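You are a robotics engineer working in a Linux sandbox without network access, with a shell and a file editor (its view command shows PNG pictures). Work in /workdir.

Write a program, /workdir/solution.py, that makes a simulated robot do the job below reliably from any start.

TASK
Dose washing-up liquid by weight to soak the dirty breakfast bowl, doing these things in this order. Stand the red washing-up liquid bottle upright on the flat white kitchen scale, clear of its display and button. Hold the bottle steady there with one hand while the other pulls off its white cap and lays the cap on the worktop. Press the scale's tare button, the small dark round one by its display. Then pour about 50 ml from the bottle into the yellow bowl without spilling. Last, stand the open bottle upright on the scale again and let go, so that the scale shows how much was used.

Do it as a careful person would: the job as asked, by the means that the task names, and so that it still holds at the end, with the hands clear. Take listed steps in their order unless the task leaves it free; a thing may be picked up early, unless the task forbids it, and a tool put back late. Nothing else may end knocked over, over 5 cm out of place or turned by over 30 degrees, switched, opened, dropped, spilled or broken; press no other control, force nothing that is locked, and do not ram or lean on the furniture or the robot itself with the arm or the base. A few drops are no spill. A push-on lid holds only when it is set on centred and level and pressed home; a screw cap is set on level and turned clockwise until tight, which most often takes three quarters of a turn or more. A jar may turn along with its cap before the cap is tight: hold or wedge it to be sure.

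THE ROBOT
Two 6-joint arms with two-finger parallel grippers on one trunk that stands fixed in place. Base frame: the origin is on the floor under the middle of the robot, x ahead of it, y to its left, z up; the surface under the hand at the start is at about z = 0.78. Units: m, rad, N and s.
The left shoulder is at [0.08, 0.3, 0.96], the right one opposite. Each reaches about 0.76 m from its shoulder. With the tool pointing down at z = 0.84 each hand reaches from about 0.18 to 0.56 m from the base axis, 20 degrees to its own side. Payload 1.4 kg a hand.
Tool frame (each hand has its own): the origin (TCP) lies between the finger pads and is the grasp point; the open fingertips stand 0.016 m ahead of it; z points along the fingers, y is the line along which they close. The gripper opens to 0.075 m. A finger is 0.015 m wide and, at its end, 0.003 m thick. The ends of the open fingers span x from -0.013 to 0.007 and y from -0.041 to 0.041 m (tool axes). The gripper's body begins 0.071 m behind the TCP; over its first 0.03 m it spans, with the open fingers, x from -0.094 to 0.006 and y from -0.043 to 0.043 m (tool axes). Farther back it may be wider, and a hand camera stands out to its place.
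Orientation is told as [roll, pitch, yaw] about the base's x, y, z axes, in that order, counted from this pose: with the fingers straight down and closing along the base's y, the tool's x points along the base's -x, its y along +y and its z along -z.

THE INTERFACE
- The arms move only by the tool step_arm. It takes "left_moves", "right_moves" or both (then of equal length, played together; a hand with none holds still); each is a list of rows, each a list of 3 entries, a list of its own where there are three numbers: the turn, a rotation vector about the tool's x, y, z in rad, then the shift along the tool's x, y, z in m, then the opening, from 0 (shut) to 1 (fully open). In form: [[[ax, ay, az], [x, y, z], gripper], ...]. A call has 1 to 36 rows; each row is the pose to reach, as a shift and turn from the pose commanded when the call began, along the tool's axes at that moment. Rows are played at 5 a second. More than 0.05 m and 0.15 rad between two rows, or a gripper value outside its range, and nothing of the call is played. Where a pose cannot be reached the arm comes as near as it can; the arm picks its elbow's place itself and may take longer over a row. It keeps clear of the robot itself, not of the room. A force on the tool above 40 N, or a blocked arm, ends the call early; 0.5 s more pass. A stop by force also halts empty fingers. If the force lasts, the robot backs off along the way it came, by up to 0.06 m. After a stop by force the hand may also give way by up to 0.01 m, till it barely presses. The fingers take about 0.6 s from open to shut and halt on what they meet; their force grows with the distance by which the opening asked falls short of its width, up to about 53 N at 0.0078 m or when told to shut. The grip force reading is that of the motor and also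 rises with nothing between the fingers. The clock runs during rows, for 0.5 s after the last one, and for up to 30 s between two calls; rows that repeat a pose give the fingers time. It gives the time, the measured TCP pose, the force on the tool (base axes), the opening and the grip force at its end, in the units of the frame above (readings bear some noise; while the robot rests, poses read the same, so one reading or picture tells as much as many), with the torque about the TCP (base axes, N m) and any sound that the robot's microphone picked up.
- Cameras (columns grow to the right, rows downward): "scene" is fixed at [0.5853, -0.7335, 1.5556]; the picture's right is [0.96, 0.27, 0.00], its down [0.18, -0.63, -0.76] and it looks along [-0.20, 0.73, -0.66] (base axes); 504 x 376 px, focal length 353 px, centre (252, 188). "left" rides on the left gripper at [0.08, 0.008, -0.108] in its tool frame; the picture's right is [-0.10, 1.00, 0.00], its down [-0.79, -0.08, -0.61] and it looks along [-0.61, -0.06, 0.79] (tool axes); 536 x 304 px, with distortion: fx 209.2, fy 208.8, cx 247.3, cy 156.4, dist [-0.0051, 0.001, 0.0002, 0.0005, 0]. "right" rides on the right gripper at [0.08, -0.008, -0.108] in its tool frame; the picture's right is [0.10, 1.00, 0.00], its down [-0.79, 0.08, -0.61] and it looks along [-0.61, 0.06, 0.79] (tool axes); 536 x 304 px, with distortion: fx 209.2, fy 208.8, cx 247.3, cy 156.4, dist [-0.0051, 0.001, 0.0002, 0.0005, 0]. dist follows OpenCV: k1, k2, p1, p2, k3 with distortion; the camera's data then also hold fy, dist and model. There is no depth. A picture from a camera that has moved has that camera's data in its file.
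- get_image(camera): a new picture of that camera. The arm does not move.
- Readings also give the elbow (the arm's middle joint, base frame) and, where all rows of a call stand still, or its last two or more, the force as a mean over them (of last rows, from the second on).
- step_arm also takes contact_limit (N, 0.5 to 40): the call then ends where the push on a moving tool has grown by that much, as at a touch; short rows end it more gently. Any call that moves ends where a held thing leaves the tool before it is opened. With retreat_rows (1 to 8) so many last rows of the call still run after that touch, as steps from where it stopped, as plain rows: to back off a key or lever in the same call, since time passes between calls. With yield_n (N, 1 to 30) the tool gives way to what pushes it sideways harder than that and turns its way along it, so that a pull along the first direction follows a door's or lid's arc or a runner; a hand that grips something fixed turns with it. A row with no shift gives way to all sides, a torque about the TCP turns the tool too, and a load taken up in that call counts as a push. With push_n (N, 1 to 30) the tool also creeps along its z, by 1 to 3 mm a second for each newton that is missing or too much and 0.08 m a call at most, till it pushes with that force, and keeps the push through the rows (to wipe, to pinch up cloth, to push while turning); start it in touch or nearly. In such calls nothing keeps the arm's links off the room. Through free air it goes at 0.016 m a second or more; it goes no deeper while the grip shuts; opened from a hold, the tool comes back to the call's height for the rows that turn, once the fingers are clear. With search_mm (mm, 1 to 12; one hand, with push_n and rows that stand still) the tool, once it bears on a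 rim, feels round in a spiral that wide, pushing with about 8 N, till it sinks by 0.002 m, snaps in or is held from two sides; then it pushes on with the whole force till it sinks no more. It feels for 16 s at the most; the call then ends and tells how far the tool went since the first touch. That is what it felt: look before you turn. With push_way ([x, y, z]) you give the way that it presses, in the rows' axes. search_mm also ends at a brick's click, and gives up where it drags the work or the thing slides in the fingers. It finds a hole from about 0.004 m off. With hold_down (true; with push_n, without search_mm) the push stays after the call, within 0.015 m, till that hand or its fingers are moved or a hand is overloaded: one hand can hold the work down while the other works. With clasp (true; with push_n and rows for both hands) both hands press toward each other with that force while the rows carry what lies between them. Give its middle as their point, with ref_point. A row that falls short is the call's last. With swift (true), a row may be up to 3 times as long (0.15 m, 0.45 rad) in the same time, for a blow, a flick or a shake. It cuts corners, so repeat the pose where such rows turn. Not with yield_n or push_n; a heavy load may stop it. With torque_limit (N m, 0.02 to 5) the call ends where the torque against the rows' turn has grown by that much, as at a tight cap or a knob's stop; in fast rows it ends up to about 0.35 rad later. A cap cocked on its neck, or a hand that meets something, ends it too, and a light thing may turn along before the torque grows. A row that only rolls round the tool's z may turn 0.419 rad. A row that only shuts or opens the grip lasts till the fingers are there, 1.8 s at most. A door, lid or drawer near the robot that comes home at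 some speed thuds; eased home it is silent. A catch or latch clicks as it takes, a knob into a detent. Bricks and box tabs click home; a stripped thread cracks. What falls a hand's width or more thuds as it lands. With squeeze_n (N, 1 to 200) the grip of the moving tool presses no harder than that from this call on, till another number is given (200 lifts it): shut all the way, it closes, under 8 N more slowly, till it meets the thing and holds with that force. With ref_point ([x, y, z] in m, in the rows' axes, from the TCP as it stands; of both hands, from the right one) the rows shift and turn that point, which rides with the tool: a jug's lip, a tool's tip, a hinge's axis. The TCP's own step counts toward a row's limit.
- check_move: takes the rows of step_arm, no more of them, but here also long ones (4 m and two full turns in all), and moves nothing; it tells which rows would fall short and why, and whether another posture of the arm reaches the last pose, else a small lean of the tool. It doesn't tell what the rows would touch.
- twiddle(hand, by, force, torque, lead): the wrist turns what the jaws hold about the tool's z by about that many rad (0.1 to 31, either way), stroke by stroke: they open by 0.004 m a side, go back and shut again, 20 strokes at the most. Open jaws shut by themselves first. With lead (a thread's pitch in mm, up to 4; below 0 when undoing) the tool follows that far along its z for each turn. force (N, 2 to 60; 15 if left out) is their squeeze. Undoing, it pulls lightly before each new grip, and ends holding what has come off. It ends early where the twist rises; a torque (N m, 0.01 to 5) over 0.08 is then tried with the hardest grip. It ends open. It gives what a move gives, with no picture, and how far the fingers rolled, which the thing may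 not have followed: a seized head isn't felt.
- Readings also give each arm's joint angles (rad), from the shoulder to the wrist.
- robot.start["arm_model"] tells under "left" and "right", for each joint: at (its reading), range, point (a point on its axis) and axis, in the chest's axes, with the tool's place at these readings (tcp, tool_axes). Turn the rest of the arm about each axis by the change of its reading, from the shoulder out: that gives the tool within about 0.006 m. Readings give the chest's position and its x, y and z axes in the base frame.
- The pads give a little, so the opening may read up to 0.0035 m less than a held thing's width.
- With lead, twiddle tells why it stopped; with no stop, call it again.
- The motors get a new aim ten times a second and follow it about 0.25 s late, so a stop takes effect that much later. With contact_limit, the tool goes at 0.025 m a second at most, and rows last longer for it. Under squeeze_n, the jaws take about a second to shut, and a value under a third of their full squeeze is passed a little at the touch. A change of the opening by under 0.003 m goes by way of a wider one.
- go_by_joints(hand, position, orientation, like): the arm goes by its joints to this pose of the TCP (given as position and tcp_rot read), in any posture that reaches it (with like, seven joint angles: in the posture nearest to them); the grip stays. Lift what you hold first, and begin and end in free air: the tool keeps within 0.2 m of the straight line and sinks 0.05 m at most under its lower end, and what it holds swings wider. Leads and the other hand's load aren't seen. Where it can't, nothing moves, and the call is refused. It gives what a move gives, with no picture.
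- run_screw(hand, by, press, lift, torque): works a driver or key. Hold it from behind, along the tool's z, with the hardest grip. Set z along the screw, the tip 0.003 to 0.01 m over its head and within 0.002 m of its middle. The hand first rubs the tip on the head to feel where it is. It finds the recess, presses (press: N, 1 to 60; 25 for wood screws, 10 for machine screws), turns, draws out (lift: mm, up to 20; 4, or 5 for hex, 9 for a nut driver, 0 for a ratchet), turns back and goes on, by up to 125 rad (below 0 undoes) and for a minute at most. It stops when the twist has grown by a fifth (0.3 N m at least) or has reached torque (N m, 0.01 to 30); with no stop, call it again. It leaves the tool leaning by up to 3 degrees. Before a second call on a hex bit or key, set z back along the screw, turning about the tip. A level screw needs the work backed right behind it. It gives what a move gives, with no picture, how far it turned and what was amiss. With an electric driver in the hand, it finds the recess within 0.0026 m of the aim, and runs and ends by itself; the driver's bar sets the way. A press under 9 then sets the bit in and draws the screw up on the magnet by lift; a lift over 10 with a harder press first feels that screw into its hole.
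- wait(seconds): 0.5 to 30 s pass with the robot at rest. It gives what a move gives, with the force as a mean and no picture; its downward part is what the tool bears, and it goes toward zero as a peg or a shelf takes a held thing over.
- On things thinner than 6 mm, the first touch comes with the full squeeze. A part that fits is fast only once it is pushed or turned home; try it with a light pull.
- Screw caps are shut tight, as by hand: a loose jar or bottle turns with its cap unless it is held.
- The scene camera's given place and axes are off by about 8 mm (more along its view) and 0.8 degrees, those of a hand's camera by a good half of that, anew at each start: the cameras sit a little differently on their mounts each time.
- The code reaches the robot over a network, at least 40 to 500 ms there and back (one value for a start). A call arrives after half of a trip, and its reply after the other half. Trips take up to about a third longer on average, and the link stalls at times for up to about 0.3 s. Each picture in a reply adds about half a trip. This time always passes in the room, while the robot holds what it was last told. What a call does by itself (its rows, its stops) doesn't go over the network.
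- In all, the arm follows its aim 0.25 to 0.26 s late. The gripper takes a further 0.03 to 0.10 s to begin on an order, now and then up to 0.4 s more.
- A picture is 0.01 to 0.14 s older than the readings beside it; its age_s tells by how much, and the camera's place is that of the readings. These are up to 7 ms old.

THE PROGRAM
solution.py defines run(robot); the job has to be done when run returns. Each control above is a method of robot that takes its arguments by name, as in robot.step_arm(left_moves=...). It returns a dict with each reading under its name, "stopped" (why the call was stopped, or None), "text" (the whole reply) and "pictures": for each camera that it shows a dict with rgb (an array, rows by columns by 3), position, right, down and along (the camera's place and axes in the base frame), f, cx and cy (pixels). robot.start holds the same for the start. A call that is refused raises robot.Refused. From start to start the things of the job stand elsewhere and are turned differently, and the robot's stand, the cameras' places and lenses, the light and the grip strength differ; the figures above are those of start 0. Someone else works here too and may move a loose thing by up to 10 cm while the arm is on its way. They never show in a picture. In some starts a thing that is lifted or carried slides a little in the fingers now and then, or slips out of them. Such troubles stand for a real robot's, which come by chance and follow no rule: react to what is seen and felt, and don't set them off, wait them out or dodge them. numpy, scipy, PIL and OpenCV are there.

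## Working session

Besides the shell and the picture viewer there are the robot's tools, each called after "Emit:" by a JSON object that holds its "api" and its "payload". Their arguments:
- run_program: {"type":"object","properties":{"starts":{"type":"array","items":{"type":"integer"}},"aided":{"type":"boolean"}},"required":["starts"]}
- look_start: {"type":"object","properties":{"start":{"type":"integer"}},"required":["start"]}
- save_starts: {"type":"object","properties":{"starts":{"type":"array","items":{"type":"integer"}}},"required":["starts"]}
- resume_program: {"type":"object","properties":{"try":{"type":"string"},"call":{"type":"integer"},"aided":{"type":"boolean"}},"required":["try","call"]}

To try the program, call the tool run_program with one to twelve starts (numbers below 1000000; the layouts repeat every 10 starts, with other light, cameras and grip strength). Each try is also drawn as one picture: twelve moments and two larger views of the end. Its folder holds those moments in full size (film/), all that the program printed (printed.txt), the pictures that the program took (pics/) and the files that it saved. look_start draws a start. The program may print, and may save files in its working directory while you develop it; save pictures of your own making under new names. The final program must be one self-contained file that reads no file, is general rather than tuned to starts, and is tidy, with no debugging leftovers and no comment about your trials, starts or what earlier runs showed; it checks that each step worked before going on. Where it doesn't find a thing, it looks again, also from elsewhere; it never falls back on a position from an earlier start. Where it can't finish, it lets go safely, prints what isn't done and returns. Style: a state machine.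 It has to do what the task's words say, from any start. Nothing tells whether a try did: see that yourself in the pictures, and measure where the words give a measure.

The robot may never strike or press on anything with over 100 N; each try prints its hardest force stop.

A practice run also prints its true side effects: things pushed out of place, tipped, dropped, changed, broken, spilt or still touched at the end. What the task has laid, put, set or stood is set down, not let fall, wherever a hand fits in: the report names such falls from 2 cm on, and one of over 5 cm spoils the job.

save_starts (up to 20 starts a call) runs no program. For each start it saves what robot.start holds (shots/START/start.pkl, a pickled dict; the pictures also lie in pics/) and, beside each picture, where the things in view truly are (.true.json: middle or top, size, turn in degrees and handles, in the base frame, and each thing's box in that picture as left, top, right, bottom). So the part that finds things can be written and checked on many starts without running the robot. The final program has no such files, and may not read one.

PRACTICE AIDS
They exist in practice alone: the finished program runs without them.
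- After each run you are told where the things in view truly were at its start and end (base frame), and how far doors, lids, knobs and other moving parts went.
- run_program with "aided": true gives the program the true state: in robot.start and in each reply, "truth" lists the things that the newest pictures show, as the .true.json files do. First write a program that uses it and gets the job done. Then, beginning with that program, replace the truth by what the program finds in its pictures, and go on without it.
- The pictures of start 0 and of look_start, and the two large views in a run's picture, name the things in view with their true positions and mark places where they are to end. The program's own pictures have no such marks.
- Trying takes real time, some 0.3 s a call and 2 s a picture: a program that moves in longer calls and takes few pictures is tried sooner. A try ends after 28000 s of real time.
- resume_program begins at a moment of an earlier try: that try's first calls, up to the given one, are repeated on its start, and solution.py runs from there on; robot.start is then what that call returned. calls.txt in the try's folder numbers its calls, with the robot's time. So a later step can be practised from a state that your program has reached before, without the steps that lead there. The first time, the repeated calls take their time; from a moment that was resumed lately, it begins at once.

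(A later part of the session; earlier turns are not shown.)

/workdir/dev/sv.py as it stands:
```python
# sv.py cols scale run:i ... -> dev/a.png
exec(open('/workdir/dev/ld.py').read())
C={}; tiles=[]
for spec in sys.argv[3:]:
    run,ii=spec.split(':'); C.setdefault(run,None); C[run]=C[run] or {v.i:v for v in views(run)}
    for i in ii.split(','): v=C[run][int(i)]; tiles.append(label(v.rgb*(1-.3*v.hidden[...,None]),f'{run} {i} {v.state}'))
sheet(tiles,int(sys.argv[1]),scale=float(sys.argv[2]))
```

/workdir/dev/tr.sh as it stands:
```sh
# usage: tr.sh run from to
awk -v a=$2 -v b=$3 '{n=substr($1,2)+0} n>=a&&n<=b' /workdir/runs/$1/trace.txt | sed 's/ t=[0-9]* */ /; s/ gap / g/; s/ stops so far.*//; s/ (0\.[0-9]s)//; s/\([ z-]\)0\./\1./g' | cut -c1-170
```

Emit:
{"api": "run_program", "payload": {"starts": [50,54,58,48,31,59,60,61,62,63,65,69], "aided": true}}

```text
start 50: the program ran to its end; ended at 488 s after 272 calls; force stops 0; side effects: none; picture: runs/020_start50/film.png
truly, at the start (base frame, m): washing-up liquid bottle middle [0.498, 0.271, 0.885], turned -137.0 degrees; kitchen scale pan top [0.64, -0.022, 0.798], turned 0.0 degrees; kitchen scale tare button middle [0.695, -0.126, 0.799], slid to -0.0 (shut 0.0, open 0.002); breakfast bowl middle [0.514, -0.326, 0.814], turned -119.0 degrees; washing-up liquid cap middle [0.498, 0.271, 0.985], turned -137.0 degrees; apple middle [0.68, -0.32, 0.813], turned -90.0 degrees; kitchen scale middle [0.64, -0.04, 0.789], turned 0.0 degrees; top pan unit pan drawer middle [0.679, -0.47, 0.668], slid to 0.0 (shut 0.0, open 0.595); lid middle [0.695, -0.56, 0.839], turned -90.0 degrees; food box middle [0.695, -0.56, 0.81], turned -90.0 degrees; tea bag middle [0.72, 0.295, 0.791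]; saucer middle [0.72, 0.295, 0.79], turned -90.0 degrees; plastic cup middle [0.69, 0.48, 0.83], turned -90.0 degrees; rice cooker heat dial middle [0.783, -0.5, 0.832], turned to 210.0 degrees (shut 210.0, open 0.0); teaspoon middle [0.7, 0.405, 0.787], turned 6.0 degrees
truly, at the end (base frame, m): washing-up liquid bottle middle [0.64, -0.021, 0.903], turned -138.0 degrees; kitchen scale pan top [0.64, -0.022, 0.798], turned 0.0 degrees; kitchen scale tare button middle [0.695, -0.126, 0.799], slid to -0.0 (shut 0.0, open 0.002); breakfast bowl middle [0.514, -0.326, 0.814], turned -119.0 degrees; washing-up liquid cap middle [0.476, -0.042, 0.789], turned 167.0 degrees
truly, parts that move: kitchen scale tare button slides from 0 (shut) to 2 (open) mm: -0 at the start, -0 to 0.9 on the way, -0 at the end; top pan unit pan drawer slides from 0 (shut) to 595 (open) mm: 0 at the start, 0 to 0 on the way, 0 at the end; rice cooker heat dial turns from 210 (shut) to 0 (open) degrees: 210 at the start, 210 to 210 on the way, 210 at the end; syrup pump slides from 0 (shut) to 14 (open) mm: -0 at the start, -0 to -0 on the way, -0 at the end; top cutlery unit drawer slides from 0 (shut) to 595 (open) mm: 0 at the start, 0 to 0 on the way, 0 at the end; dial turns from 0 (shut) to 355 (open) degrees: 0 at the start, 0 to 0 on the way, 0 at the end
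Done: the scale shows that 47 g were used.

start 54: the program ran to its end; ended at 268 s after 201 calls; force stops 0; side effects: none; picture: runs/020_start54/film.png
truly, at the start (base frame, m): washing-up liquid bottle middle [0.476, 0.284, 0.885], turned -67.0 degrees; kitchen scale pan top [0.64, 0.028, 0.798], turned 0.0 degrees; kitchen scale tare button middle [0.695, -0.076, 0.799], slid to -0.0 (shut 0.0, open 0.002); breakfast bowl middle [0.436, -0.183, 0.814], turned 100.0 degrees; washing-up liquid cap middle [0.476, 0.284, 0.985], turned -67.0 degrees; apple middle [0.68, -0.27, 0.813], turned -90.0 degrees; lid middle [0.695, -0.51, 0.839], turned -90.0 degrees; food box middle [0.695, -0.51, 0.81], turned -90.0 degrees; top pan unit pan drawer middle [0.679, -0.42, 0.668], slid to 0.0 (shut 0.0, open 0.595); kitchen scale middle [0.64, 0.01, 0.789], turned 0.0 degrees; rice cooker heat dial middle [0.783, -0.45, 0.832], turned to 210.0 degrees (shut 210.0, open 0.0); tea bag middle [0.72, 0.345, 0.791]; saucer middle [0.72, 0.345, 0.79], turned -90.0 degrees
truly, at the end (base frame, m): washing-up liquid bottle middle [0.647, 0.031, 0.903], turned -76.0 degrees; kitchen scale pan top [0.64, 0.028, 0.798], turned 0.0 degrees; kitchen scale tare button middle [0.695, -0.076, 0.799], slid to -0.0 (shut 0.0, open 0.002); breakfast bowl middle [0.436, -0.183, 0.814], turned 100.0 degrees; washing-up liquid cap middle [0.479, 0.028, 0.789], turned -76.0 degrees
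truly, parts that move: kitchen scale tare button slides from 0 (shut) to 2 (open) mm: -0 at the start, -0 to 1.1 on the way, -0 at the end; top pan unit pan drawer slides from 0 (shut) to 595 (open) mm: 0 at the start, 0 to 0 on the way, 0 at the end; rice cooker heat dial turns from 210 (shut) to 0 (open) degrees: 210 at the start, 210 to 210 on the way, 210 at the end; top cutlery unit drawer slides from 0 (shut) to 595 (open) mm: 0 at the start, 0 to 0 on the way, 0 at the end; syrup pump slides from 0 (shut) to 14 (open) mm: -0 at the start, -0 to -0 on the way, -0 at the end; dial turns from 0 (shut) to 355 (open) degrees: 0 at the start, 0 to 0 on the way, 0 at the end; crockery cupboard door turns from 0 (shut) to 90 (open) degrees: 0 at the start, 0 to 0 on the way, 0 at the end
Done: the scale shows that 51 g were used.

start 58: the program ran to its end; ended at 355 s after 260 calls; force stops 0; side effects: none; picture: runs/020_start58/film.png
truly, at the start (base frame, m): washing-up liquid bottle middle [0.444, 0.301, 0.885], turned -97.0 degrees; kitchen scale pan top [0.59, 0.078, 0.798], turned 0.0 degrees; breakfast bowl middle [0.436, -0.174, 0.814], turned 144.0 degrees; apple middle [0.63, -0.22, 0.813], turned -90.0 degrees; lid middle [0.645, -0.46, 0.839], turned -90.0 degrees; food box middle [0.645, -0.46, 0.81], turned -90.0 degrees; washing-up liquid cap middle [0.444, 0.301, 0.985], turned -97.0 degrees; rice cooker heat dial middle [0.733, -0.4, 0.832], turned to 210.0 degrees (shut 210.0, open 0.0); plastic cup middle [0.64, 0.58, 0.83], turned -90.0 degrees; kitchen scale middle [0.59, 0.06, 0.789], turned 0.0 degrees; teaspoon middle [0.65, 0.505, 0.787], turned 6.0 degrees; mug middle [0.65, 0.74, 0.827], turned -100.0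 degrees; top cutlery unit drawer middle [0.629, 0.633, 0.668], slid to 0.0 (shut 0.0, open 0.595)
truly, at the end (base frame, m): washing-up liquid bottle middle [0.591, 0.079, 0.903], turned -98.0 degrees; kitchen scale pan top [0.59, 0.078, 0.798], turned 0.0 degrees; kitchen scale tare button middle [0.645, -0.026, 0.799], slid to -0.0 (shut 0.0, open 0.002); breakfast bowl middle [0.436, -0.174, 0.814], turned 144.0 degrees; washing-up liquid cap middle [0.429, 0.037, 0.789], turned -115.0 degrees
truly, parts that move: rice cooker heat dial turns from 210 (shut) to 0 (open) degrees: 210 at the start, 210 to 210 on the way, 210 at the end; top cutlery unit drawer slides from 0 (shut) to 595 (open) mm: 0 at the start, 0 to 0 on the way, 0 at the end; top pan unit pan drawer slides from 0 (shut) to 595 (open) mm: 0 at the start, 0 to 0 on the way, 0 at the end; syrup pump slides from 0 (shut) to 14 (open) mm: -0 at the start, -0 to -0 on the way, -0 at the end; dial turns from 0 (shut) to 355 (open) degrees: 0 at the start, 0 to 0 on the way, 0 at the end; kitchen scale tare button slides from 0 (shut) to 2 (open) mm: -0 at the start, -0 to 1.2 on the way, -0 at the end
Setback in tare: the scale's display and button are not where they were
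Setback in lift: the load has slid down in the fingers
Setback in weigh: the scale's display and button are not where they were
Setback in weigh: the scale's display and button are not where they were
Setback in weigh: the scale's display and button are not where they were
Done: the scale shows that 51 g were used.

start 48: the program ran to its end; ended at 276 s after 204 calls; force stops 0; side effects: none; picture: runs/020_start48/film.png
truly, at the start (base frame, m): washing-up liquid bottle middle [0.444, 0.301, 0.885], turned -97.0 degrees; kitchen scale pan top [0.59, 0.078, 0.798], turned 0.0 degrees; kitchen scale tare button middle [0.645, -0.026, 0.799], slid to -0.0 (shut 0.0, open 0.002); breakfast bowl middle [0.436, -0.174, 0.814], turned 144.0 degrees; apple middle [0.63, -0.22, 0.813], turned -90.0 degrees; lid middle [0.645, -0.46, 0.839], turned -90.0 degrees; food box middle [0.645, -0.46, 0.81], turned -90.0 degrees; top pan unit pan drawer middle [0.629, -0.37, 0.668], slid to 0.0 (shut 0.0, open 0.595); washing-up liquid cap middle [0.444, 0.301, 0.985], turned -97.0 degrees; rice cooker heat dial middle [0.733, -0.4, 0.832], turned to 210.0 degrees (shut 210.0, open 0.0); plastic cup middle [0.64, 0.58, 0.83], turned -90.0 degrees; kitchen scale middle [0.59, 0.06, 0.789], turned 0.0 degrees; teaspoon middle [0.65, 0.505, 0.787], turned 6.0 degrees; top cutlery unit drawer middle [0.629, 0.633, 0.668], slid to 0.0 (shut 0.0, open 0.595); mug middle [0.65, 0.74, 0.827], turned -100.0 degrees
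truly, at the end (base frame, m): washing-up liquid bottle middle [0.59, 0.088, 0.903], turned -92.0 degrees; kitchen scale pan top [0.59, 0.078, 0.798], turned 0.0 degrees; breakfast bowl middle [0.436, -0.174, 0.814], turned 144.0 degrees; washing-up liquid cap middle [0.406, 0.048, 0.789], turned -133.0 degrees
truly, parts that move: kitchen scale tare button slides from 0 (shut) to 2 (open) mm: -0 at the start, -0 to 1.6 on the way, -0 at the end; top pan unit pan drawer slides from 0 (shut) to 595 (open) mm: 0 at the start, 0 to 0 on the way, 0 at the end; rice cooker heat dial turns from 210 (shut) to 0 (open) degrees: 210 at the start, 210 to 210 on the way, 210 at the end; top cutlery unit drawer slides from 0 (shut) to 595 (open) mm: 0 at the start, 0 to 0 on the way, 0 at the end; syrup pump slides from 0 (shut) to 14 (open) mm: -0 at the start, -0 to -0 on the way, -0 at the end; dial turns from 0 (shut) to 355 (open) degrees: 0 at the start, 0 to 0 on the way, 0 at the end; crockery cupboard door turns from 0 (shut) to 90 (open) degrees: 0 at the start, 0 to 0 on the way, 0 at the end
Done: the scale shows that 51 g were used.

start 31: the program ran to its end; ended at 314 s after 204 calls; force stops 0; side effects: none; picture: runs/020_start31/film.png
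truly, at the start (base frame, m): washing-up liquid bottle middle [0.398, 0.266, 0.885], turned 131.0 degrees; kitchen scale pan top [0.54, -0.022, 0.798], turned 0.0 degrees; breakfast bowl middle [0.335, -0.252, 0.814], turned -2.0 degrees; washing-up liquid cap middle [0.398, 0.266, 0.985], turned 131.0 degrees; tea bag middle [0.62, 0.295, 0.791]; saucer middle [0.62, 0.295, 0.79], turned -90.0 degrees; teaspoon middle [0.6, 0.405, 0.787], turned 6.0 degrees; apple middle [0.58, -0.32, 0.813], turned -90.0 degrees; plastic cup middle [0.59, 0.48, 0.83], turned -90.0 degrees; syrup pump middle [0.701, 0.47, 0.967], slid to -0.0 (shut 0.0, open 0.014); chocolate syrup bottle middle [0.715, 0.47, 0.86], turned 0.0 degrees; teapot middle [0.805, 0.31, 0.839], turned -65.0 degrees; teapot lid middle [0.807, 0.307, 0.909], turned -65.0 degrees; kitchen scale middle [0.54, -0.04, 0.789], turned 0.0 degrees; lid middle [0.595, -0.56, 0.839], turned -90.0 degrees; food box middle [0.595, -0.56, 0.81], turned -90.0 degrees
truly, at the end (base frame, m): washing-up liquid bottle middle [0.551, -0.014, 0.903], turned 125.0 degrees; kitchen scale pan top [0.54, -0.022, 0.798], turned 0.0 degrees; kitchen scale tare button middle [0.595, -0.126, 0.799], slid to -0.0 (shut 0.0, open 0.002); breakfast bowl middle [0.335, -0.252, 0.814], turned -2.0 degrees; washing-up liquid cap middle [0.39, -0.008, 0.789], turned 85.0 degrees
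truly, parts that move: syrup pump slides from 0 (shut) to 14 (open) mm: -0 at the start, -0 to -0 on the way, -0 at the end; rice cooker heat dial turns from 210 (shut) to 0 (open) degrees: 210 at the start, 210 to 210 on the way, 210 at the end; dial turns from 0 (shut) to 355 (open) degrees: 0 at the start, 0 to 0 on the way, 0 at the end; kitchen scale tare button slides from 0 (shut) to 2 (open) mm: -0 at the start, -0 to 1.5 on the way, -0 at the end; crockery cupboard door turns from 0 (shut) to 90 (open) degrees: 0 at the start, 0 to 0 on the way, 0 at the end
Done: the scale shows that 52 g were used.

start 59: the program ran to its end; ended at 491 s after 333 calls; force stops 0; side effects: none; picture: runs/020_start59/film.png
truly, at the start (base frame, m): washing-up liquid bottle middle [0.558, 0.229, 0.885], turned 62.0 degrees; kitchen scale pan top [0.64, -0.022, 0.798], turned 0.0 degrees; kitchen scale tare button middle [0.695, -0.126, 0.799], slid to -0.0 (shut 0.0, open 0.002); breakfast bowl middle [0.488, -0.33, 0.814], turned -16.0 degrees; washing-up liquid cap middle [0.558, 0.229, 0.985], turned 62.0 degrees; apple middle [0.68, -0.32, 0.813], turned -90.0 degrees; tea bag middle [0.72, 0.295, 0.791]; saucer middle [0.72, 0.295, 0.79], turned -90.0 degrees; plastic cup middle [0.69, 0.48, 0.83], turned -90.0 degrees; teaspoon middle [0.7, 0.405, 0.787], turned 6.0 degrees; kitchen scale middle [0.64, -0.04, 0.789], turned 0.0 degrees; lid middle [0.695, -0.56, 0.839], turned -90.0 degrees; food box middle [0.695, -0.56, 0.81], turned -90.0 degrees; rice cooker heat dial middle [0.783, -0.5, 0.832], turned to 210.0 degrees (shut 210.0, open 0.0); syrup pump middle [0.801, 0.47, 0.967], slid to -0.0 (shut 0.0, open 0.014)
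truly, at the end (base frame, m): washing-up liquid bottle middle [0.646, -0.019, 0.903], turned 41.0 degrees; kitchen scale pan top [0.64, -0.022, 0.798], turned 0.0 degrees; kitchen scale tare button middle [0.695, -0.126, 0.799], slid to -0.0 (shut 0.0, open 0.002); breakfast bowl middle [0.488, -0.33, 0.814], turned -16.0 degrees; washing-up liquid cap middle [0.472, -0.041, 0.789], turned -3.0 degrees
truly, parts that move: kitchen scale tare button slides from 0 (shut) to 2 (open) mm: -0 at the start, -0 to 1.5 on the way, -0 at the end; rice cooker heat dial turns from 210 (shut) to 0 (open) degrees: 210 at the start, 210 to 210 on the way, 210 at the end; syrup pump slides from 0 (shut) to 14 (open) mm: -0 at the start, -0 to -0 on the way, -0 at the end; top pan unit pan drawer slides from 0 (shut) to 595 (open) mm: 0 at the start, 0 to 0 on the way, 0 at the end; top cutlery unit drawer slides from 0 (shut) to 595 (open) mm: 0 at the start, 0 to 0 on the way, 0 at the end; dial turns from 0 (shut) to 355 (open) degrees: 0 at the start, 0 to 0 on the way, 0 at the end; crockery cupboard door turns from 0 (shut) to 90 (open) degrees: 0 at the start, 0 to 0 on the way, 0 at the end
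Done: the scale shows that 48 g were used.

start 60: the program ran to its end; ended at 273 s after 203 calls; force stops 0; side effects: none; picture: runs/020_start60/film.png
truly, at the start (base frame, m): washing-up liquid bottle middle [0.498, 0.271, 0.885], turned -137.0 degrees; kitchen scale pan top [0.64, -0.022, 0.798], turned 0.0 degrees; kitchen scale tare button middle [0.695, -0.126, 0.799], slid to -0.0 (shut 0.0, open 0.002); breakfast bowl middle [0.514, -0.326, 0.814], turned -119.0 degrees; washing-up liquid cap middle [0.498, 0.271, 0.985], turned -137.0 degrees; apple middle [0.68, -0.32, 0.813], turned -90.0 degrees; kitchen scale middle [0.64, -0.04, 0.789], turned 0.0 degrees; top pan unit pan drawer middle [0.679, -0.47, 0.668], slid to 0.0 (shut 0.0, open 0.595); lid middle [0.695, -0.56, 0.839], turned -90.0 degrees; food box middle [0.695, -0.56, 0.81], turned -90.0 degrees; tea bag middle [0.72, 0.295, 0.791]; saucer middle [0.72, 0.295, 0.79], turned -90.0 degrees; plastic cup middle [0.69, 0.48, 0.83], turned -90.0 degrees; rice cooker heat dial middle [0.783, -0.5, 0.832], turned to 210.0 degrees (shut 210.0, open 0.0); teaspoon middle [0.7, 0.405, 0.787], turned 6.0 degrees
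truly, at the end (base frame, m): washing-up liquid bottle middle [0.643, -0.019, 0.903], turned -149.0 degrees; kitchen scale pan top [0.64, -0.022, 0.798], turned 0.0 degrees; kitchen scale tare button middle [0.695, -0.126, 0.799], slid to -0.0 (shut 0.0, open 0.002); breakfast bowl middle [0.514, -0.326, 0.814], turned -119.0 degrees; washing-up liquid cap middle [0.472, -0.052, 0.789], turned 179.0 degrees
truly, parts that move: kitchen scale tare button slides from 0 (shut) to 2 (open) mm: -0 at the start, -0 to 1.5 on the way, -0 at the end; top pan unit pan drawer slides from 0 (shut) to 595 (open) mm: 0 at the start, 0 to 0 on the way, 0 at the end; rice cooker heat dial turns from 210 (shut) to 0 (open) degrees: 210 at the start, 210 to 210 on the way, 210 at the end; syrup pump slides from 0 (shut) to 14 (open) mm: -0 at the start, -0 to -0 on the way, -0 at the end; top cutlery unit drawer slides from 0 (shut) to 595 (open) mm: 0 at the start, 0 to 0 on the way, 0 at the end; dial turns from 0 (shut) to 355 (open) degrees: 0 at the start, 0 to 0 on the way, 0 at the end
Done: the scale shows that 46 g were used.

start 61: the program ran to its end; ended at 302 s after 203 calls; force stops 0; side effects: none; picture: runs/020_start61/film.png
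truly, at the start (base frame, m): washing-up liquid bottle middle [0.398, 0.266, 0.885], turned 131.0 degrees; kitchen scale pan top [0.54, -0.022, 0.798], turned 0.0 degrees; kitchen scale tare button middle [0.595, -0.126, 0.799], slid to -0.0 (shut 0.0, open 0.002); breakfast bowl middle [0.335, -0.252, 0.814], turned -2.0 degrees; washing-up liquid cap middle [0.398, 0.266, 0.985], turned 131.0 degrees; tea bag middle [0.62, 0.295, 0.791]; saucer middle [0.62, 0.295, 0.79], turned -90.0 degrees; teaspoon middle [0.6, 0.405, 0.787], turned 6.0 degrees; apple middle [0.58, -0.32, 0.813], turned -90.0 degrees; plastic cup middle [0.59, 0.48, 0.83], turned -90.0 degrees; chocolate syrup bottle middle [0.715, 0.47, 0.86], turned 0.0 degrees; kitchen scale middle [0.54, -0.04, 0.789], turned 0.0 degrees; teapot lid middle [0.807, 0.307, 0.909], turned -65.0 degrees; teapot middle [0.805, 0.31, 0.839], turned -65.0 degrees; lid middle [0.595, -0.56, 0.839], turned -90.0 degrees; food box middle [0.595, -0.56, 0.81], turned -90.0 degrees
truly, at the end (base frame, m): washing-up liquid bottle middle [0.543, -0.022, 0.903], turned 121.0 degrees; kitchen scale pan top [0.54, -0.022, 0.798], turned 0.0 degrees; kitchen scale tare button middle [0.595, -0.126, 0.799], slid to -0.0 (shut 0.0, open 0.002); breakfast bowl middle [0.335, -0.252, 0.814], turned -2.0 degrees; washing-up liquid cap middle [0.377, -0.043, 0.789], turned 67.0 degrees
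truly, parts that move: kitchen scale tare button slides from 0 (shut) to 2 (open) mm: -0 at the start, -0 to 1.6 on the way, -0 at the end; dial turns from 0 (shut) to 355 (open) degrees: 0 at the start, 0 to 0 on the way, 0 at the end; syrup pump slides from 0 (shut) to 14 (open) mm: -0 at the start, -0 to -0 on the way, -0 at the end; rice cooker heat dial turns from 210 (shut) to 0 (open) degrees: 210 at the start, 210 to 210 on the way, 210 at the end
Done: the scale shows that 49 g were used.

start 62: the program ran to its end; ended at 321 s after 234 calls; force stops 0; side effects: none; picture: runs/020_start62/film.png
truly, at the start (base frame, m): washing-up liquid bottle middle [0.436, 0.319, 0.885], turned 62.0 degrees; kitchen scale pan top [0.59, 0.028, 0.798], turned 0.0 degrees; breakfast bowl middle [0.487, -0.276, 0.814], turned 77.0 degrees; apple middle [0.63, -0.27, 0.813], turned -90.0 degrees; washing-up liquid cap middle [0.436, 0.319, 0.985], turned 62.0 degrees; lid middle [0.645, -0.51, 0.839], turned -90.0 degrees; food box middle [0.645, -0.51, 0.81], turned -90.0 degrees; rice cooker heat dial middle [0.733, -0.45, 0.832], turned to 210.0 degrees (shut 210.0, open 0.0); plastic cup middle [0.64, 0.53, 0.83], turned -90.0 degrees; kitchen scale middle [0.59, 0.01, 0.789], turned 0.0 degrees; mug middle [0.65, 0.69, 0.827], turned -100.0 degrees; top cutlery unit drawer middle [0.629, 0.583, 0.668], slid to 0.0 (shut 0.0, open 0.595); teaspoon middle [0.65, 0.455, 0.787], turned 6.0 degrees
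truly, at the end (base frame, m): washing-up liquid bottle middle [0.594, 0.034, 0.903], turned 50.0 degrees; kitchen scale pan top [0.59, 0.028, 0.798], turned 0.0 degrees; kitchen scale tare button middle [0.645, -0.076, 0.799], slid to -0.0 (shut 0.0, open 0.002); breakfast bowl middle [0.487, -0.276, 0.814], turned 77.0 degrees; washing-up liquid cap middle [0.433, 0.028, 0.789], turned 30.0 degrees
truly, parts that move: rice cooker heat dial turns from 210 (shut) to 0 (open) degrees: 210 at the start, 210 to 210 on the way, 210 at the end; top cutlery unit drawer slides from 0 (shut) to 595 (open) mm: 0 at the start, 0 to 0 on the way, 0 at the end; top pan unit pan drawer slides from 0 (shut) to 595 (open) mm: 0 at the start, 0 to 0 on the way, 0 at the end; syrup pump slides from 0 (shut) to 14 (open) mm: -0 at the start, -0 to -0 on the way, -0 at the end; dial turns from 0 (shut) to 355 (open) degrees: 0 at the start, 0 to 0 on the way, 0 at the end; crockery cupboard door turns from 0 (shut) to 90 (open) degrees: 0 at the start, 0 to 0 on the way, 0 at the end; kitchen scale tare button slides from 0 (shut) to 2 (open) mm: -0 at the start, -0 to 1.3 on the way, -0 at the end
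Setback in place: the bottle has slid down in the fingers
Done: the scale shows that 49 g were used.

start 63: the program ran to its end; ended at 359 s after 200 calls; force stops 0; side effects: none; picture: runs/020_start63/film.png
truly, at the start (base frame, m): washing-up liquid bottle middle [0.45, 0.284, 0.885], turned -15.0 degrees; kitchen scale pan top [0.54, 0.028, 0.798], turned 0.0 degrees; kitchen scale tare button middle [0.595, -0.076, 0.799], slid to -0.0 (shut 0.0, open 0.002); breakfast bowl middle [0.424, -0.259, 0.814], turned -176.0 degrees; washing-up liquid cap middle [0.45, 0.284, 0.985], turned -15.0 degrees; apple middle [0.58, -0.27, 0.813], turned -90.0 degrees; lid middle [0.595, -0.51, 0.839], turned -90.0 degrees; food box middle [0.595, -0.51, 0.81], turned -90.0 degrees; rice cooker heat dial middle [0.683, -0.45, 0.832], turned to 210.0 degrees (shut 210.0, open 0.0); kitchen scale middle [0.54, 0.01, 0.789], turned 0.0 degrees; plastic cup middle [0.59, 0.53, 0.83], turned -90.0 degrees; rice cooker middle [0.813, -0.45, 0.875], turned -90.0 degrees
truly, at the end (base frame, m): washing-up liquid bottle middle [0.546, 0.034, 0.903], turned -19.0 degrees; kitchen scale pan top [0.54, 0.028, 0.798], turned 0.0 degrees; kitchen scale tare button middle [0.595, -0.076, 0.799], slid to -0.0 (shut 0.0, open 0.002); breakfast bowl middle [0.424, -0.259, 0.814], turned -176.0 degrees; washing-up liquid cap middle [0.379, -0.001, 0.789], turned -66.0 degrees
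truly, parts that move: kitchen scale tare button slides from 0 (shut) to 2 (open) mm: -0 at the start, -0 to 1.1 on the way, -0 at the end; rice cooker heat dial turns from 210 (shut) to 0 (open) degrees: 210 at the start, 210 to 210 on the way, 210 at the end; syrup pump slides from 0 (shut) to 14 (open) mm: -0 at the start, -0 to -0 on the way, -0 at the end; dial turns from 0 (shut) to 355 (open) degrees: 0 at the start, 0 to 0 on the way, 0 at the end
Done: the scale shows that 53 g were used.

start 65: the program ran to its end; ended at 277 s after 208 calls; force stops 0; side effects: none; picture: runs/020_start65/film.png
truly, at the start (base frame, m): washing-up liquid bottle middle [0.485, 0.211, 0.885], turned -136.0 degrees; kitchen scale pan top [0.64, -0.022, 0.798], turned 0.0 degrees; breakfast bowl middle [0.54, -0.287, 0.814], turned -84.0 degrees; washing-up liquid cap middle [0.485, 0.211, 0.985], turned -136.0 degrees; apple middle [0.68, -0.32, 0.813], turned -90.0 degrees; kitchen scale middle [0.64, -0.04, 0.789], turned 0.0 degrees; top pan unit pan drawer middle [0.679, -0.47, 0.668], slid to 0.0 (shut 0.0, open 0.595); lid middle [0.695, -0.56, 0.839], turned -90.0 degrees; food box middle [0.695, -0.56, 0.81], turned -90.0 degrees; tea bag middle [0.72, 0.295, 0.791]; saucer middle [0.72, 0.295, 0.79], turned -90.0 degrees; plastic cup middle [0.69, 0.48, 0.83], turned -90.0 degrees; rice cooker heat dial middle [0.783, -0.5, 0.832], turned to 210.0 degrees (shut 210.0, open 0.0); teaspoon middle [0.7, 0.405, 0.787], turned 6.0 degrees
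truly, at the end (base frame, m): washing-up liquid bottle middle [0.643, -0.019, 0.903], turned -138.0 degrees; kitchen scale pan top [0.64, -0.022, 0.798], turned 0.0 degrees; kitchen scale tare button middle [0.695, -0.126, 0.799], slid to -0.0 (shut 0.0, open 0.002); breakfast bowl middle [0.54, -0.287, 0.814], turned -84.0 degrees; washing-up liquid cap middle [0.487, -0.041, 0.789], turned -173.0 degrees
truly, parts that move: top pan unit pan drawer slides from 0 (shut) to 595 (open) mm: 0 at the start, 0 to 0 on the way, 0 at the end; rice cooker heat dial turns from 210 (shut) to 0 (open) degrees: 210 at the start, 210 to 210 on the way, 210 at the end; top cutlery unit drawer slides from 0 (shut) to 595 (open) mm: 0 at the start, 0 to 0 on the way, 0 at the end; syrup pump slides from 0 (shut) to 14 (open) mm: -0 at the start, -0 to -0 on the way, -0 at the end; dial turns from 0 (shut) to 355 (open) degrees: 0 at the start, 0 to 0 on the way, 0 at the end; crockery cupboard door turns from 0 (shut) to 90 (open) degrees: 0 at the start, 0 to 0 on the way, 0 at the end; kitchen scale tare button slides from 0 (shut) to 2 (open) mm: -0 at the start, -0 to 0.7 on the way, -0 at the end
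Done: the scale shows that 51 g were used.

start 69: the program ran to its end; ended at 365 s after 223 calls; force stops 0; side effects: none; picture: runs/020_start69/film.png
truly, at the start (base frame, m): washing-up liquid bottle middle [0.558, 0.229, 0.885], turned 62.0 degrees; kitchen scale pan top [0.64, -0.022, 0.798], turned 0.0 degrees; kitchen scale tare button middle [0.695, -0.126, 0.799], slid to -0.0 (shut 0.0, open 0.002); breakfast bowl middle [0.488, -0.33, 0.814], turned -16.0 degrees; washing-up liquid cap middle [0.558, 0.229, 0.985], turned 62.0 degrees; apple middle [0.68, -0.32, 0.813], turned -90.0 degrees; tea bag middle [0.72, 0.295, 0.791]; saucer middle [0.72, 0.295, 0.79], turned -90.0 degrees; plastic cup middle [0.69, 0.48, 0.83], turned -90.0 degrees; teaspoon middle [0.7, 0.405, 0.787], turned 6.0 degrees; kitchen scale middle [0.64, -0.04, 0.789], turned 0.0 degrees; lid middle [0.695, -0.56, 0.839], turned -90.0 degrees; food box middle [0.695, -0.56, 0.81], turned -90.0 degrees; rice cooker heat dial middle [0.783, -0.5, 0.832], turned to 210.0 degrees (shut 210.0, open 0.0); syrup pump middle [0.801, 0.47, 0.967], slid to -0.0 (shut 0.0, open 0.014)
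truly, at the end (base frame, m): washing-up liquid bottle middle [0.636, -0.026, 0.903], turned 40.0 degrees; kitchen scale pan top [0.64, -0.022, 0.798], turned 0.0 degrees; kitchen scale tare button middle [0.695, -0.126, 0.799], slid to -0.0 (shut 0.0, open 0.002); breakfast bowl middle [0.488, -0.33, 0.814], turned -16.0 degrees; washing-up liquid cap middle [0.47, -0.045, 0.789], turned 40.0 degrees
truly, parts that move: kitchen scale tare button slides from 0 (shut) to 2 (open) mm: -0 at the start, -0 to 1.4 on the way, -0 at the end; rice cooker heat dial turns from 210 (shut) to 0 (open) degrees: 210 at the start, 210 to 210 on the way, 210 at the end; syrup pump slides from 0 (shut) to 14 (open) mm: -0 at the start, -0 to -0 on the way, -0 at the end; top pan unit pan drawer slides from 0 (shut) to 595 (open) mm: 0 at the start, 0 to 0 on the way, 0 at the end; top cutlery unit drawer slides from 0 (shut) to 595 (open) mm: 0 at the start, 0 to 0 on the way, 0 at the end; dial turns from 0 (shut) to 355 (open) degrees: 0 at the start, 0 to 0 on the way, 0 at the end
Done: the scale shows that 49 g were used.
```

```bash
cd /workdir; grep "==\|find_scale\|fit_panel\|SETBACK\|  bottle \|fit_mount" runs/020_start58/trace.txt | sed 's/ t=[0-9]* */ /; s/ ([0-9.]*s)//; s/\([ z-]\)0\./\1./g' | cut -c1-120; for s in 59 50; do echo; grep "==\|read_display\|pivot" runs/020_start$s/trace.txt | awk '{printf "%s %s ",$1,$4}'; done
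```

```text
#0 == PREPARE | B .444 .301 .885 0d z.78
#3 fit_mount -3.7 2.3 2.9 16.9 .8 2.6 
#6 fit_mount -10.1 -.9 11.8 -19.9 1.2 -7.4 
#8 == SURVEY | B .444 .301 .885 0d z.78
#9 find_scale .673 -.072 .800 rot 0 0 0 q .8177
#9 bottle .464 .269 .780 bowl .459 -.227 .848 pan .618 .032 .798 yaw 0 true bowl .436 -.174 .814 scale .590 .060 .789
#9 == FETCH | B .444 .301 .885 0d z.78
#23 == PLACE | B .443 .301 .938 1d z.832
#24 find_scale .650 -.037 .800 rot 0 0 0 q .8179
#36 == SURVEY | B .602 .068 .903 0d z.798
#37 find_scale None q -0
#37 bottle .605 .060 .798 bowl .436 -.192 .848 pan .595 .067 .798 yaw 0 true bowl .436 -.174 .814 scale .590 .060 .789
#37 == STEADY | B .602 .068 .903 0d z.798
#49 == UNCAP | B .604 .069 .903 0d z.798 C .604 .069 1.003 0d
#65 == LAY_CAP | B .605 .071 .903 0d z.798 C .564 -.020 1.071 1d
#75 == RELEASE | B .605 .070 .903 0d z.798
#80 == TARE | B .605 .070 .903 0d z.798
#84 find_scale .632 -.015 .832 rot 0 0 5 q .7810
#84 fit_panel .637 -.014 .831 rot 2 -4 4 q 24 36
#87 find_scale None q .5600
#87 fit_panel None q 3 5
#87 SETBACK the scale's display and button are not where they were
#87 == RECOVER | B .605 .070 .903 0d z.798 C .429 .037 .789 0d
#88 == SURVEY | B .605 .070 .903 0d z.798
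#89 find_scale None q .3102
#89 bottle .597 .072 .798 bowl .425 -.182 .848 pan .585 .077 .798 yaw 0 true bowl .436 -.174 .814 scale .590 .060 .789
#89 == TARE | B .605 .070 .903 0d z.798
#92 find_scale .635 -.015 .832 rot 0 0 5 q .7752
#92 fit_panel .638 -.014 .831 rot 2 -5 4 q 24 36
#95 find_scale .660 -.018 .810 rot 0 0 4 q .5806
#95 fit_panel .642 -.017 .820 rot 1 -4 4 q 24 24
#106 find_scale .658 -.018 .816 rot 0 0 4 q .6063
#106 fit_panel .642 -.019 .825 rot 2 -4 4 q 24 29
#108 find_scale .667 -.011 .813 rot 0 0 4 q .6087
#108 fit_panel .643 -.016 .827 rot 2 -5 4 q 24 27
#108 == LIFT | B .605 .070 .903 0d z.798
#126 SETBACK the load has slid down in the fingers
#126 == RECOVER | B .596 .065 .904 3d z.797 C .429 .037 .789 0d
#135 == SURVEY | B .604 .070 .903 0d z.798
#136 find_scale None q .2316
#136 bottle .603 .077 .798 bowl .431 -.179 .848 pan .591 .081 .798 yaw 0 true bowl .436 -.174 .814 scale .590 .060 .789
#136 == LIFT | B .604 .070 .903 0d z.798
#150 == CARRY_TO_BOWL | B .601 .073 .976 1d z.87
#157 == DOSE | B .430 -.285 .976 57d z.889
#205 == PUT_BACK | B .446 -.260 .954 88d z.915
#209 == PLACE | B .444 -.163 1.004 4d z.897
#210 find_scale .640 -.021 .800 rot 0 0 0 q .8156
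#223 == SURVEY | B .591 .079 .903 0d z.798
#224 find_scale None q 0
#224 bottle .585 .088 .798 bowl .427 -.176 .848 pan .585 .083 .798 yaw 0 true bowl .436 -.174 .814 scale .590 .060 .789
#224 == WEIGH | B .591 .079 .903 0d z.798
#228 find_scale .635 -.015 .832 rot 0 0 5 q .7949
#228 fit_panel .639 -.013 .830 rot 3 -4 4 q 23 36
#230 find_scale None q .5480
#230 fit_panel None q 22 14
#230 SETBACK the scale's display and button are not where they were
#230 == RECOVER | B .591 .079 .903 0d z.798 C .429 .037 .789 0d
#231 == SURVEY | B .591 .079 .903 0d z.798
#232 find_scale None q 0
#232 bottle .585 .088 .798 bowl .427 -.175 .848 pan .585 .083 .798 yaw 0 true bowl .436 -.174 .814 scale .590 .060 .789
#232 == WEIGH | B .591 .079 .903 0d z.798
#235 find_scale .635 -.015 .832 rot 0 0 5 q .7942
#235 fit_panel .638 -.014 .831 rot 2 -5 4 q 24 36
#237 find_scale None q .5466
#237 fit_panel None q 22 16
#237 SETBACK the scale's display and button are not where they were
#237 == RECOVER | B .591 .079 .903 0d z.798 C .429 .037 .789 0d
#238 == SURVEY | B .591 .079 .903 0d z.798
#239 find_scale None q 0
#239 bottle .585 .088 .798 bowl .427 -.176 .848 pan .585 .083 .798 yaw 0 true bowl .436 -.174 .814 scale .590 .060 .789
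#239 == WEIGH | B .591 .079 .903 0d z.798
#242 find_scale .635 -.015 .832 rot 0 0 5 q .7986
#242 fit_panel .638 -.014 .831 rot 1 -5 4 q 24 36
#244 find_scale None q .5447
#244 fit_panel None q 19 16
#244 SETBACK the scale's display and button are not where they were
#244 == RECOVER | B .591 .079 .903 0d z.798 C .429 .037 .789 0d
#245 == SURVEY | B .591 .079 .903 0d z.798
#246 find_scale None q 0
#246 bottle .585 .088 .798 bowl .427 -.175 .848 pan .585 .083 .798 yaw 0 true bowl .436 -.174 .814 scale .590 .060 .789
#246 == WEIGH | B .591 .079 .903 0d z.798
#249 find_scale .635 -.015 .832 rot 0 0 5 q .7991
#249 fit_panel .639 -.014 .831 rot 2 -5 3 q 24 36
#251 find_scale None q .5563
#251 fit_panel .638 -.016 .825 rot 2 -1 4 q 23 16
#254 find_scale .660 -.011 .816 rot 0 0 4 q .6586
#254 fit_panel .642 -.015 .827 rot 2 -5 4 q 24 31
#257 find_scale None q .5299
#257 fit_panel .639 -.016 .823 rot 1 -3 4 q 24 23
#259 find_scale .641 -.015 .828 rot 0 0 4 q .7430
#259 fit_panel .643 -.015 .828 rot 2 -5 4 q 24 36
#259 == CLEAR | B .591 .079 .903 0d z.798

#0 PREPARE #8 SURVEY #9 FETCH #23 PLACE #35 SURVEY #36 STEADY #48 UNCAP #67 LAY_CAP #79 RELEASE #84 TARE #100 0 #102 0 #102 LIFT #119 CARRY_TO_BOWL #124 12.0 #126 DOSE #177 PUT_BACK #181 25.0 #181 PLACE #194 SURVEY #195 WEIGH #201 -44 #203 -44 #203 LIFT #218 CARRY_TO_BOWL #222 15.5 #224 DOSE #304 PUT_BACK #308 25.5 #308 PLACE #322 SURVEY #323 WEIGH #329 -48 #332 -48 #332 CLEAR 
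#0 PREPARE #8 SURVEY #9 FETCH #23 PLACE #37 SURVEY #38 STEADY #51 UNCAP #69 LAY_CAP #80 RELEASE #85 TARE #99 0 #101 0 #101 LIFT #116 CARRY_TO_BOWL #121 16.5 #123 DOSE #170 PUT_BACK #174 18.0 #174 PLACE #188 SURVEY #189 WEIGH #195 -44 #197 -44 #197 LIFT #211 CARRY_TO_BOWL #215 16.0 #217 DOSE #243 PUT_BACK #247 20.5 #247 PLACE #261 SURVEY #262 WEIGH #268 -47 #271 -47 #271 CLEAR 
```

```bash
cd /workdir; python3 dev/sv.py 3 1 020_start58:84,87,95,228,230,257; sed -n '/^def match_panel/,/^def pool_volume/p' src/d_find.py; sh dev/tr.sh 020_start58 84 108 | cut -c1-90
```

```text
def match_panel(view, near, radius, yaws):
    """For each yaw, the score and the scale where a level plane looks most like a green display and a dark button."""
    def summed(image, mask):
        return cv2.filter2D(image, -1, mask.astype(np.float32))[half:-half, half:-half]

    step, half = 0.003, 26
    span = np.arange(-round(radius / step) - half, round(radius / step) + half + 1) * step
    places = near + grid(span, span, [0])[:, :, 0]
    pixels = view.project(places)
    colour, seen = np.log(sample(view.rgb, pixels) + 20), view.shows(pixels).astype(np.float32)
    green = (colour[..., 1] - colour[..., ::2].max(2)) * seen
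    features = np.dstack([colour.mean(2) * seen, 5 * np.clip(green, -0.02, 0.1)])
    filling = cv2.blur(features, (21, 21)) / np.maximum(cv2.blur(seen, (21, 21)), 1e-3)[..., None]
    features += filling * (1 - seen[..., None])
    patch, middle = grid(*[np.arange(-half, half + 1) * step] * 2, [0])[:, :, 0], np.array([0.02, 0, 0])
    for yaw in yaws:
        axes = turn([0, 0, yaw])
        local = (patch @ axes + middle)[..., :2]
        display = (np.abs(local) < DISPLAY_HALF).all(-1)
        button = np.linalg.norm(local - BUTTON[:2], axis=-1) < BUTTON_RADIUS + 0.001
        window = (np.abs(local - [0.012, 0.012]) < [0.068, 0.032]).all(-1)
        pattern = cv2.GaussianBlur(np.dstack([-0.4 * display - 0.8 * button, 0.3 * display]), (0, 0), 1.2)
        pattern = ((pattern - pattern[window].mean(0)) * window[..., None]).astype(np.float32)
        variance = (summed(features ** 2, window) - summed(features, window) ** 2 / window.sum()).sum(2)
        scores = cv2.matchTemplate(features, pattern, cv2.TM_CCORR)
        scores /= np.sqrt(np.maximum(variance, 0) + 0.003 * window.sum()) * np.linalg.norm(pattern)
        tint = summed(green, display) / display.sum()
        scores *= (0.018 < tint) & (tint < 0.2) & (summed(seen, button) > 0.7 * button.sum())
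        spot = np.unravel_index(scores.argmax(), scores.shape)
        yield scores[spot], Scale(places[half:, half:][spot] - axes @ middle, axes)


def fit_panel(view, scale):
    """The scale's place from the outlines of its display and button in a close picture, or None."""
    shares = np.linspace(-0.85, 0.85, 9)
    sides = np.array([(1, 0), (-1, 0), (0, 1), (0, -1)])
    border = np.array([[*(side + share * side[::-1]) * DISPLAY_HALF, 0] for side in sides for share in shares])
    ring = heading(np.arange(0, 360, 15) * DEG)
    facing = ring @ scale.axes.T @ (view.place - scale.at(BUTTON)) > 0
    points = np.vstack([border, BUTTON + BUTTON_RADIUS * ring - facing[:, None] * BUTTON[2] * UP])
    outward = np.vstack([np.c_[np.repeat(sides, len(shares), axis=0), np.zeros(len(border))], ring])
    on_button = np.arange(len(points)) >= len(border)

    grey = view.rgb[..., ::2].mean(2)
    backdrop = np.percentile(sample(grey, view.project(scale.at(0.8 * border))), 60)
    unlettered = np.maximum(grey, backdrop)

    def placed(x):
        return Scale(scale.display + x[:3], turn(x[3:]) @ scale.axes)

    wide = max(6, round(0.005 * view.focal[0] / np.linalg.norm(scale.display - view.place)))
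    passes = [split_search(on_button, edge_search(grey, reach, 1, 25), edge_search(unlettered, reach, 1, 5))
              for reach in (wide, wide, 6, 4, 3, 2)]
    x, matched, in_sight = fit_outline(view, lambda x: (placed(x).at(points), outward @ placed(x).axes.T),
                                       np.array([0.01, 0.01, 0.01, 0.05, 0.05, 0.1]), passes)
    fit_panel.q = matched[on_button].sum(), matched[~on_button].sum()
    framed = matched[~on_button].sum() >= max(14, 0.6 * in_sight[~on_button].sum())
    return placed(x) if framed and matched[on_button].sum() >= 9 else None


def read_display(view, scale):
    """The grams on the display, or None where it cannot be read."""
    places = 0.00025 * grid(np.arange(-120, 120), -np.arange(-48, 48), [0])[:, :, 0].swapaxes(0, 1)
    ink = -sample(view.rgb.mean(2), view.project(scale.at(places)))
    ink = np.maximum(ink, np.percentile(ink, 40))
    font = ImageFont.load_default(80)

    def likeness(grams):
        text, sheet = f"{grams} g", Image.new("L", (216, 82))
        widths = np.array([{"-": 28, " ": 23, "g": 51}.get(letter, 47) for letter in text])
        for letter, middle in zip(text, np.cumsum(widths) - (widths + widths.sum() - sheet.width) / 2):
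            ImageDraw.Draw(sheet).text((middle, 59), letter, 255, font, anchor="ms", stroke_width=2)
        pattern = cv2.GaussianBlur(np.asarray(sheet, np.float32), (0, 0), 3)
        return cv2.matchTemplate(ink, pattern, cv2.TM_CCOEFF_NORMED).max()

    score, grams = max((likeness(grams), grams) for grams in range(-150, 400))
    read_display.q = sorted((round(float(likeness(g)), 3), g) for g in range(grams - 40, grams + 40))[-3:]
    return grams if score > 0.7 else None


def pool_volume(view, rim):
#84 find_scale .632 -.015 .832 rot 0 0 5 q .7810
#84 fit_panel .637 -.014 .831 rot 2 -4 4 q 24 36
#85 r 8r .618 -.032 .864 cmd -1 2 -5 g0.3 | B .605 .070 .903 0d z.798 
#86 r 1r .619 -.029 .865 cmd -1 3 -5 g0.3 | B .605 .070 .903 0d z.798 
#87 find_scale None q .5600
#87 fit_panel None q 3 5
#87 SETBACK the scale's display and button are not where they were
#87 == RECOVER | B .605 .070 .903 0d z.798 C .429 .037 .789 0d
#88 r 19r .189 -.145 1.081 cmd -0 -2 -1 g0.3 | B .605 .070 .903 0d z.798 C .429 .037 .789 
#88 == SURVEY | B .605 .070 .903 0d z.798
#89 find_bottle .597 .075 .906 lean -.1 -.3 q .8481 1
#89 find_bowl .415 -.119 .900 
#89 find_scale None q .3102
#89 bottle .597 .072 .798 bowl .425 -.182 .848 pan .585 .077 .798 yaw 0 true bowl .436 -.1
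#89 == TARE | B .605 .070 .903 0d z.798
#90 r 13r .524 -.084 .903 cmd -1 -3 -6 g0.3 | B .605 .070 .903 0d z.798 
#91 r 1r .524 -.087 .897 cmd -2 -3 -6 g0.3 | B .605 .070 .903 0d z.798 
#92 find_scale .635 -.015 .832 rot 0 0 5 q .7752
#92 fit_panel .638 -.014 .831 rot 2 -5 4 q 24 36
#93 r 8r .619 -.033 .866 cmd -2 2 -7 g0.3 | B .605 .070 .903 0d z.798 
#94 r 1r .619 -.029 .863 cmd -1 3 -6 g0.3 | B .605 .070 .903 0d z.798 
#95 find_scale .660 -.018 .810 rot 0 0 4 q .5806
#95 fit_panel .642 -.017 .820 rot 1 -4 4 q 24 24
#96 r 2r .633 -.024 .845 cmd -0 1 -7 g0.3 | B .605 .070 .903 0d z.798 
#97 r 1r .634 -.025 .844 cmd -0 0 -7 g0.3 | B .605 .070 .903 0d z.798 
#98 r 2r .633 -.025 .838 cmd 0 -0 -6 g0.3 | B .605 .070 .903 0d z.798 
#99 r 2r .633 -.025 .833 cmd 1 -0 -6 g0.3 | B .605 .070 .903 0d z.798 
#100 r 2r .636 -.025 .833 cmd -2 -1 -10 g0.3 | B .605 .070 .903 0d z.798 
#101 r 2r .637 -.025 .832 cmd -4 -1 -15 g0.3 | B .605 .070 .903 0d z.798 
#102 r 1r .636 -.025 .831 cmd -9 -5 -19 g0.3 | B .605 .070 .903 0d z.798 heard: click
#103 r 2r .629 -.027 .843 cmd 5 2 19 g0.3 | B .605 .070 .903 0d z.798 
#104 r 4r .602 -.039 .887 cmd 1 -2 9 g0.3 | B .605 .070 .903 0d z.798 
#105 r 1r .598 -.043 .878 cmd 1 -2 8 g0.3 | B .605 .070 .903 0d z.798 
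#106 find_scale .658 -.018 .816 rot 0 0 4 q .6063
#106 fit_panel .642 -.019 .825 rot 2 -4 4 q 24 29
#106 read_display 0 q .8710 9 .8850 6 .9020 0
#107 r 3r .577 -.056 .899 cmd -1 -2 5 g0.3 | B .605 .070 .903 0d z.798 
#108 find_scale .667 -.011 .813 rot 0 0 4 q .6087
#108 fit_panel .643 -.016 .827 rot 2 -5 4 q 24 27
#108 read_display 0 q .8870 9 .8990 6 .9180 0
#108 == LIFT | B .605 .070 .903 0d z.798
```

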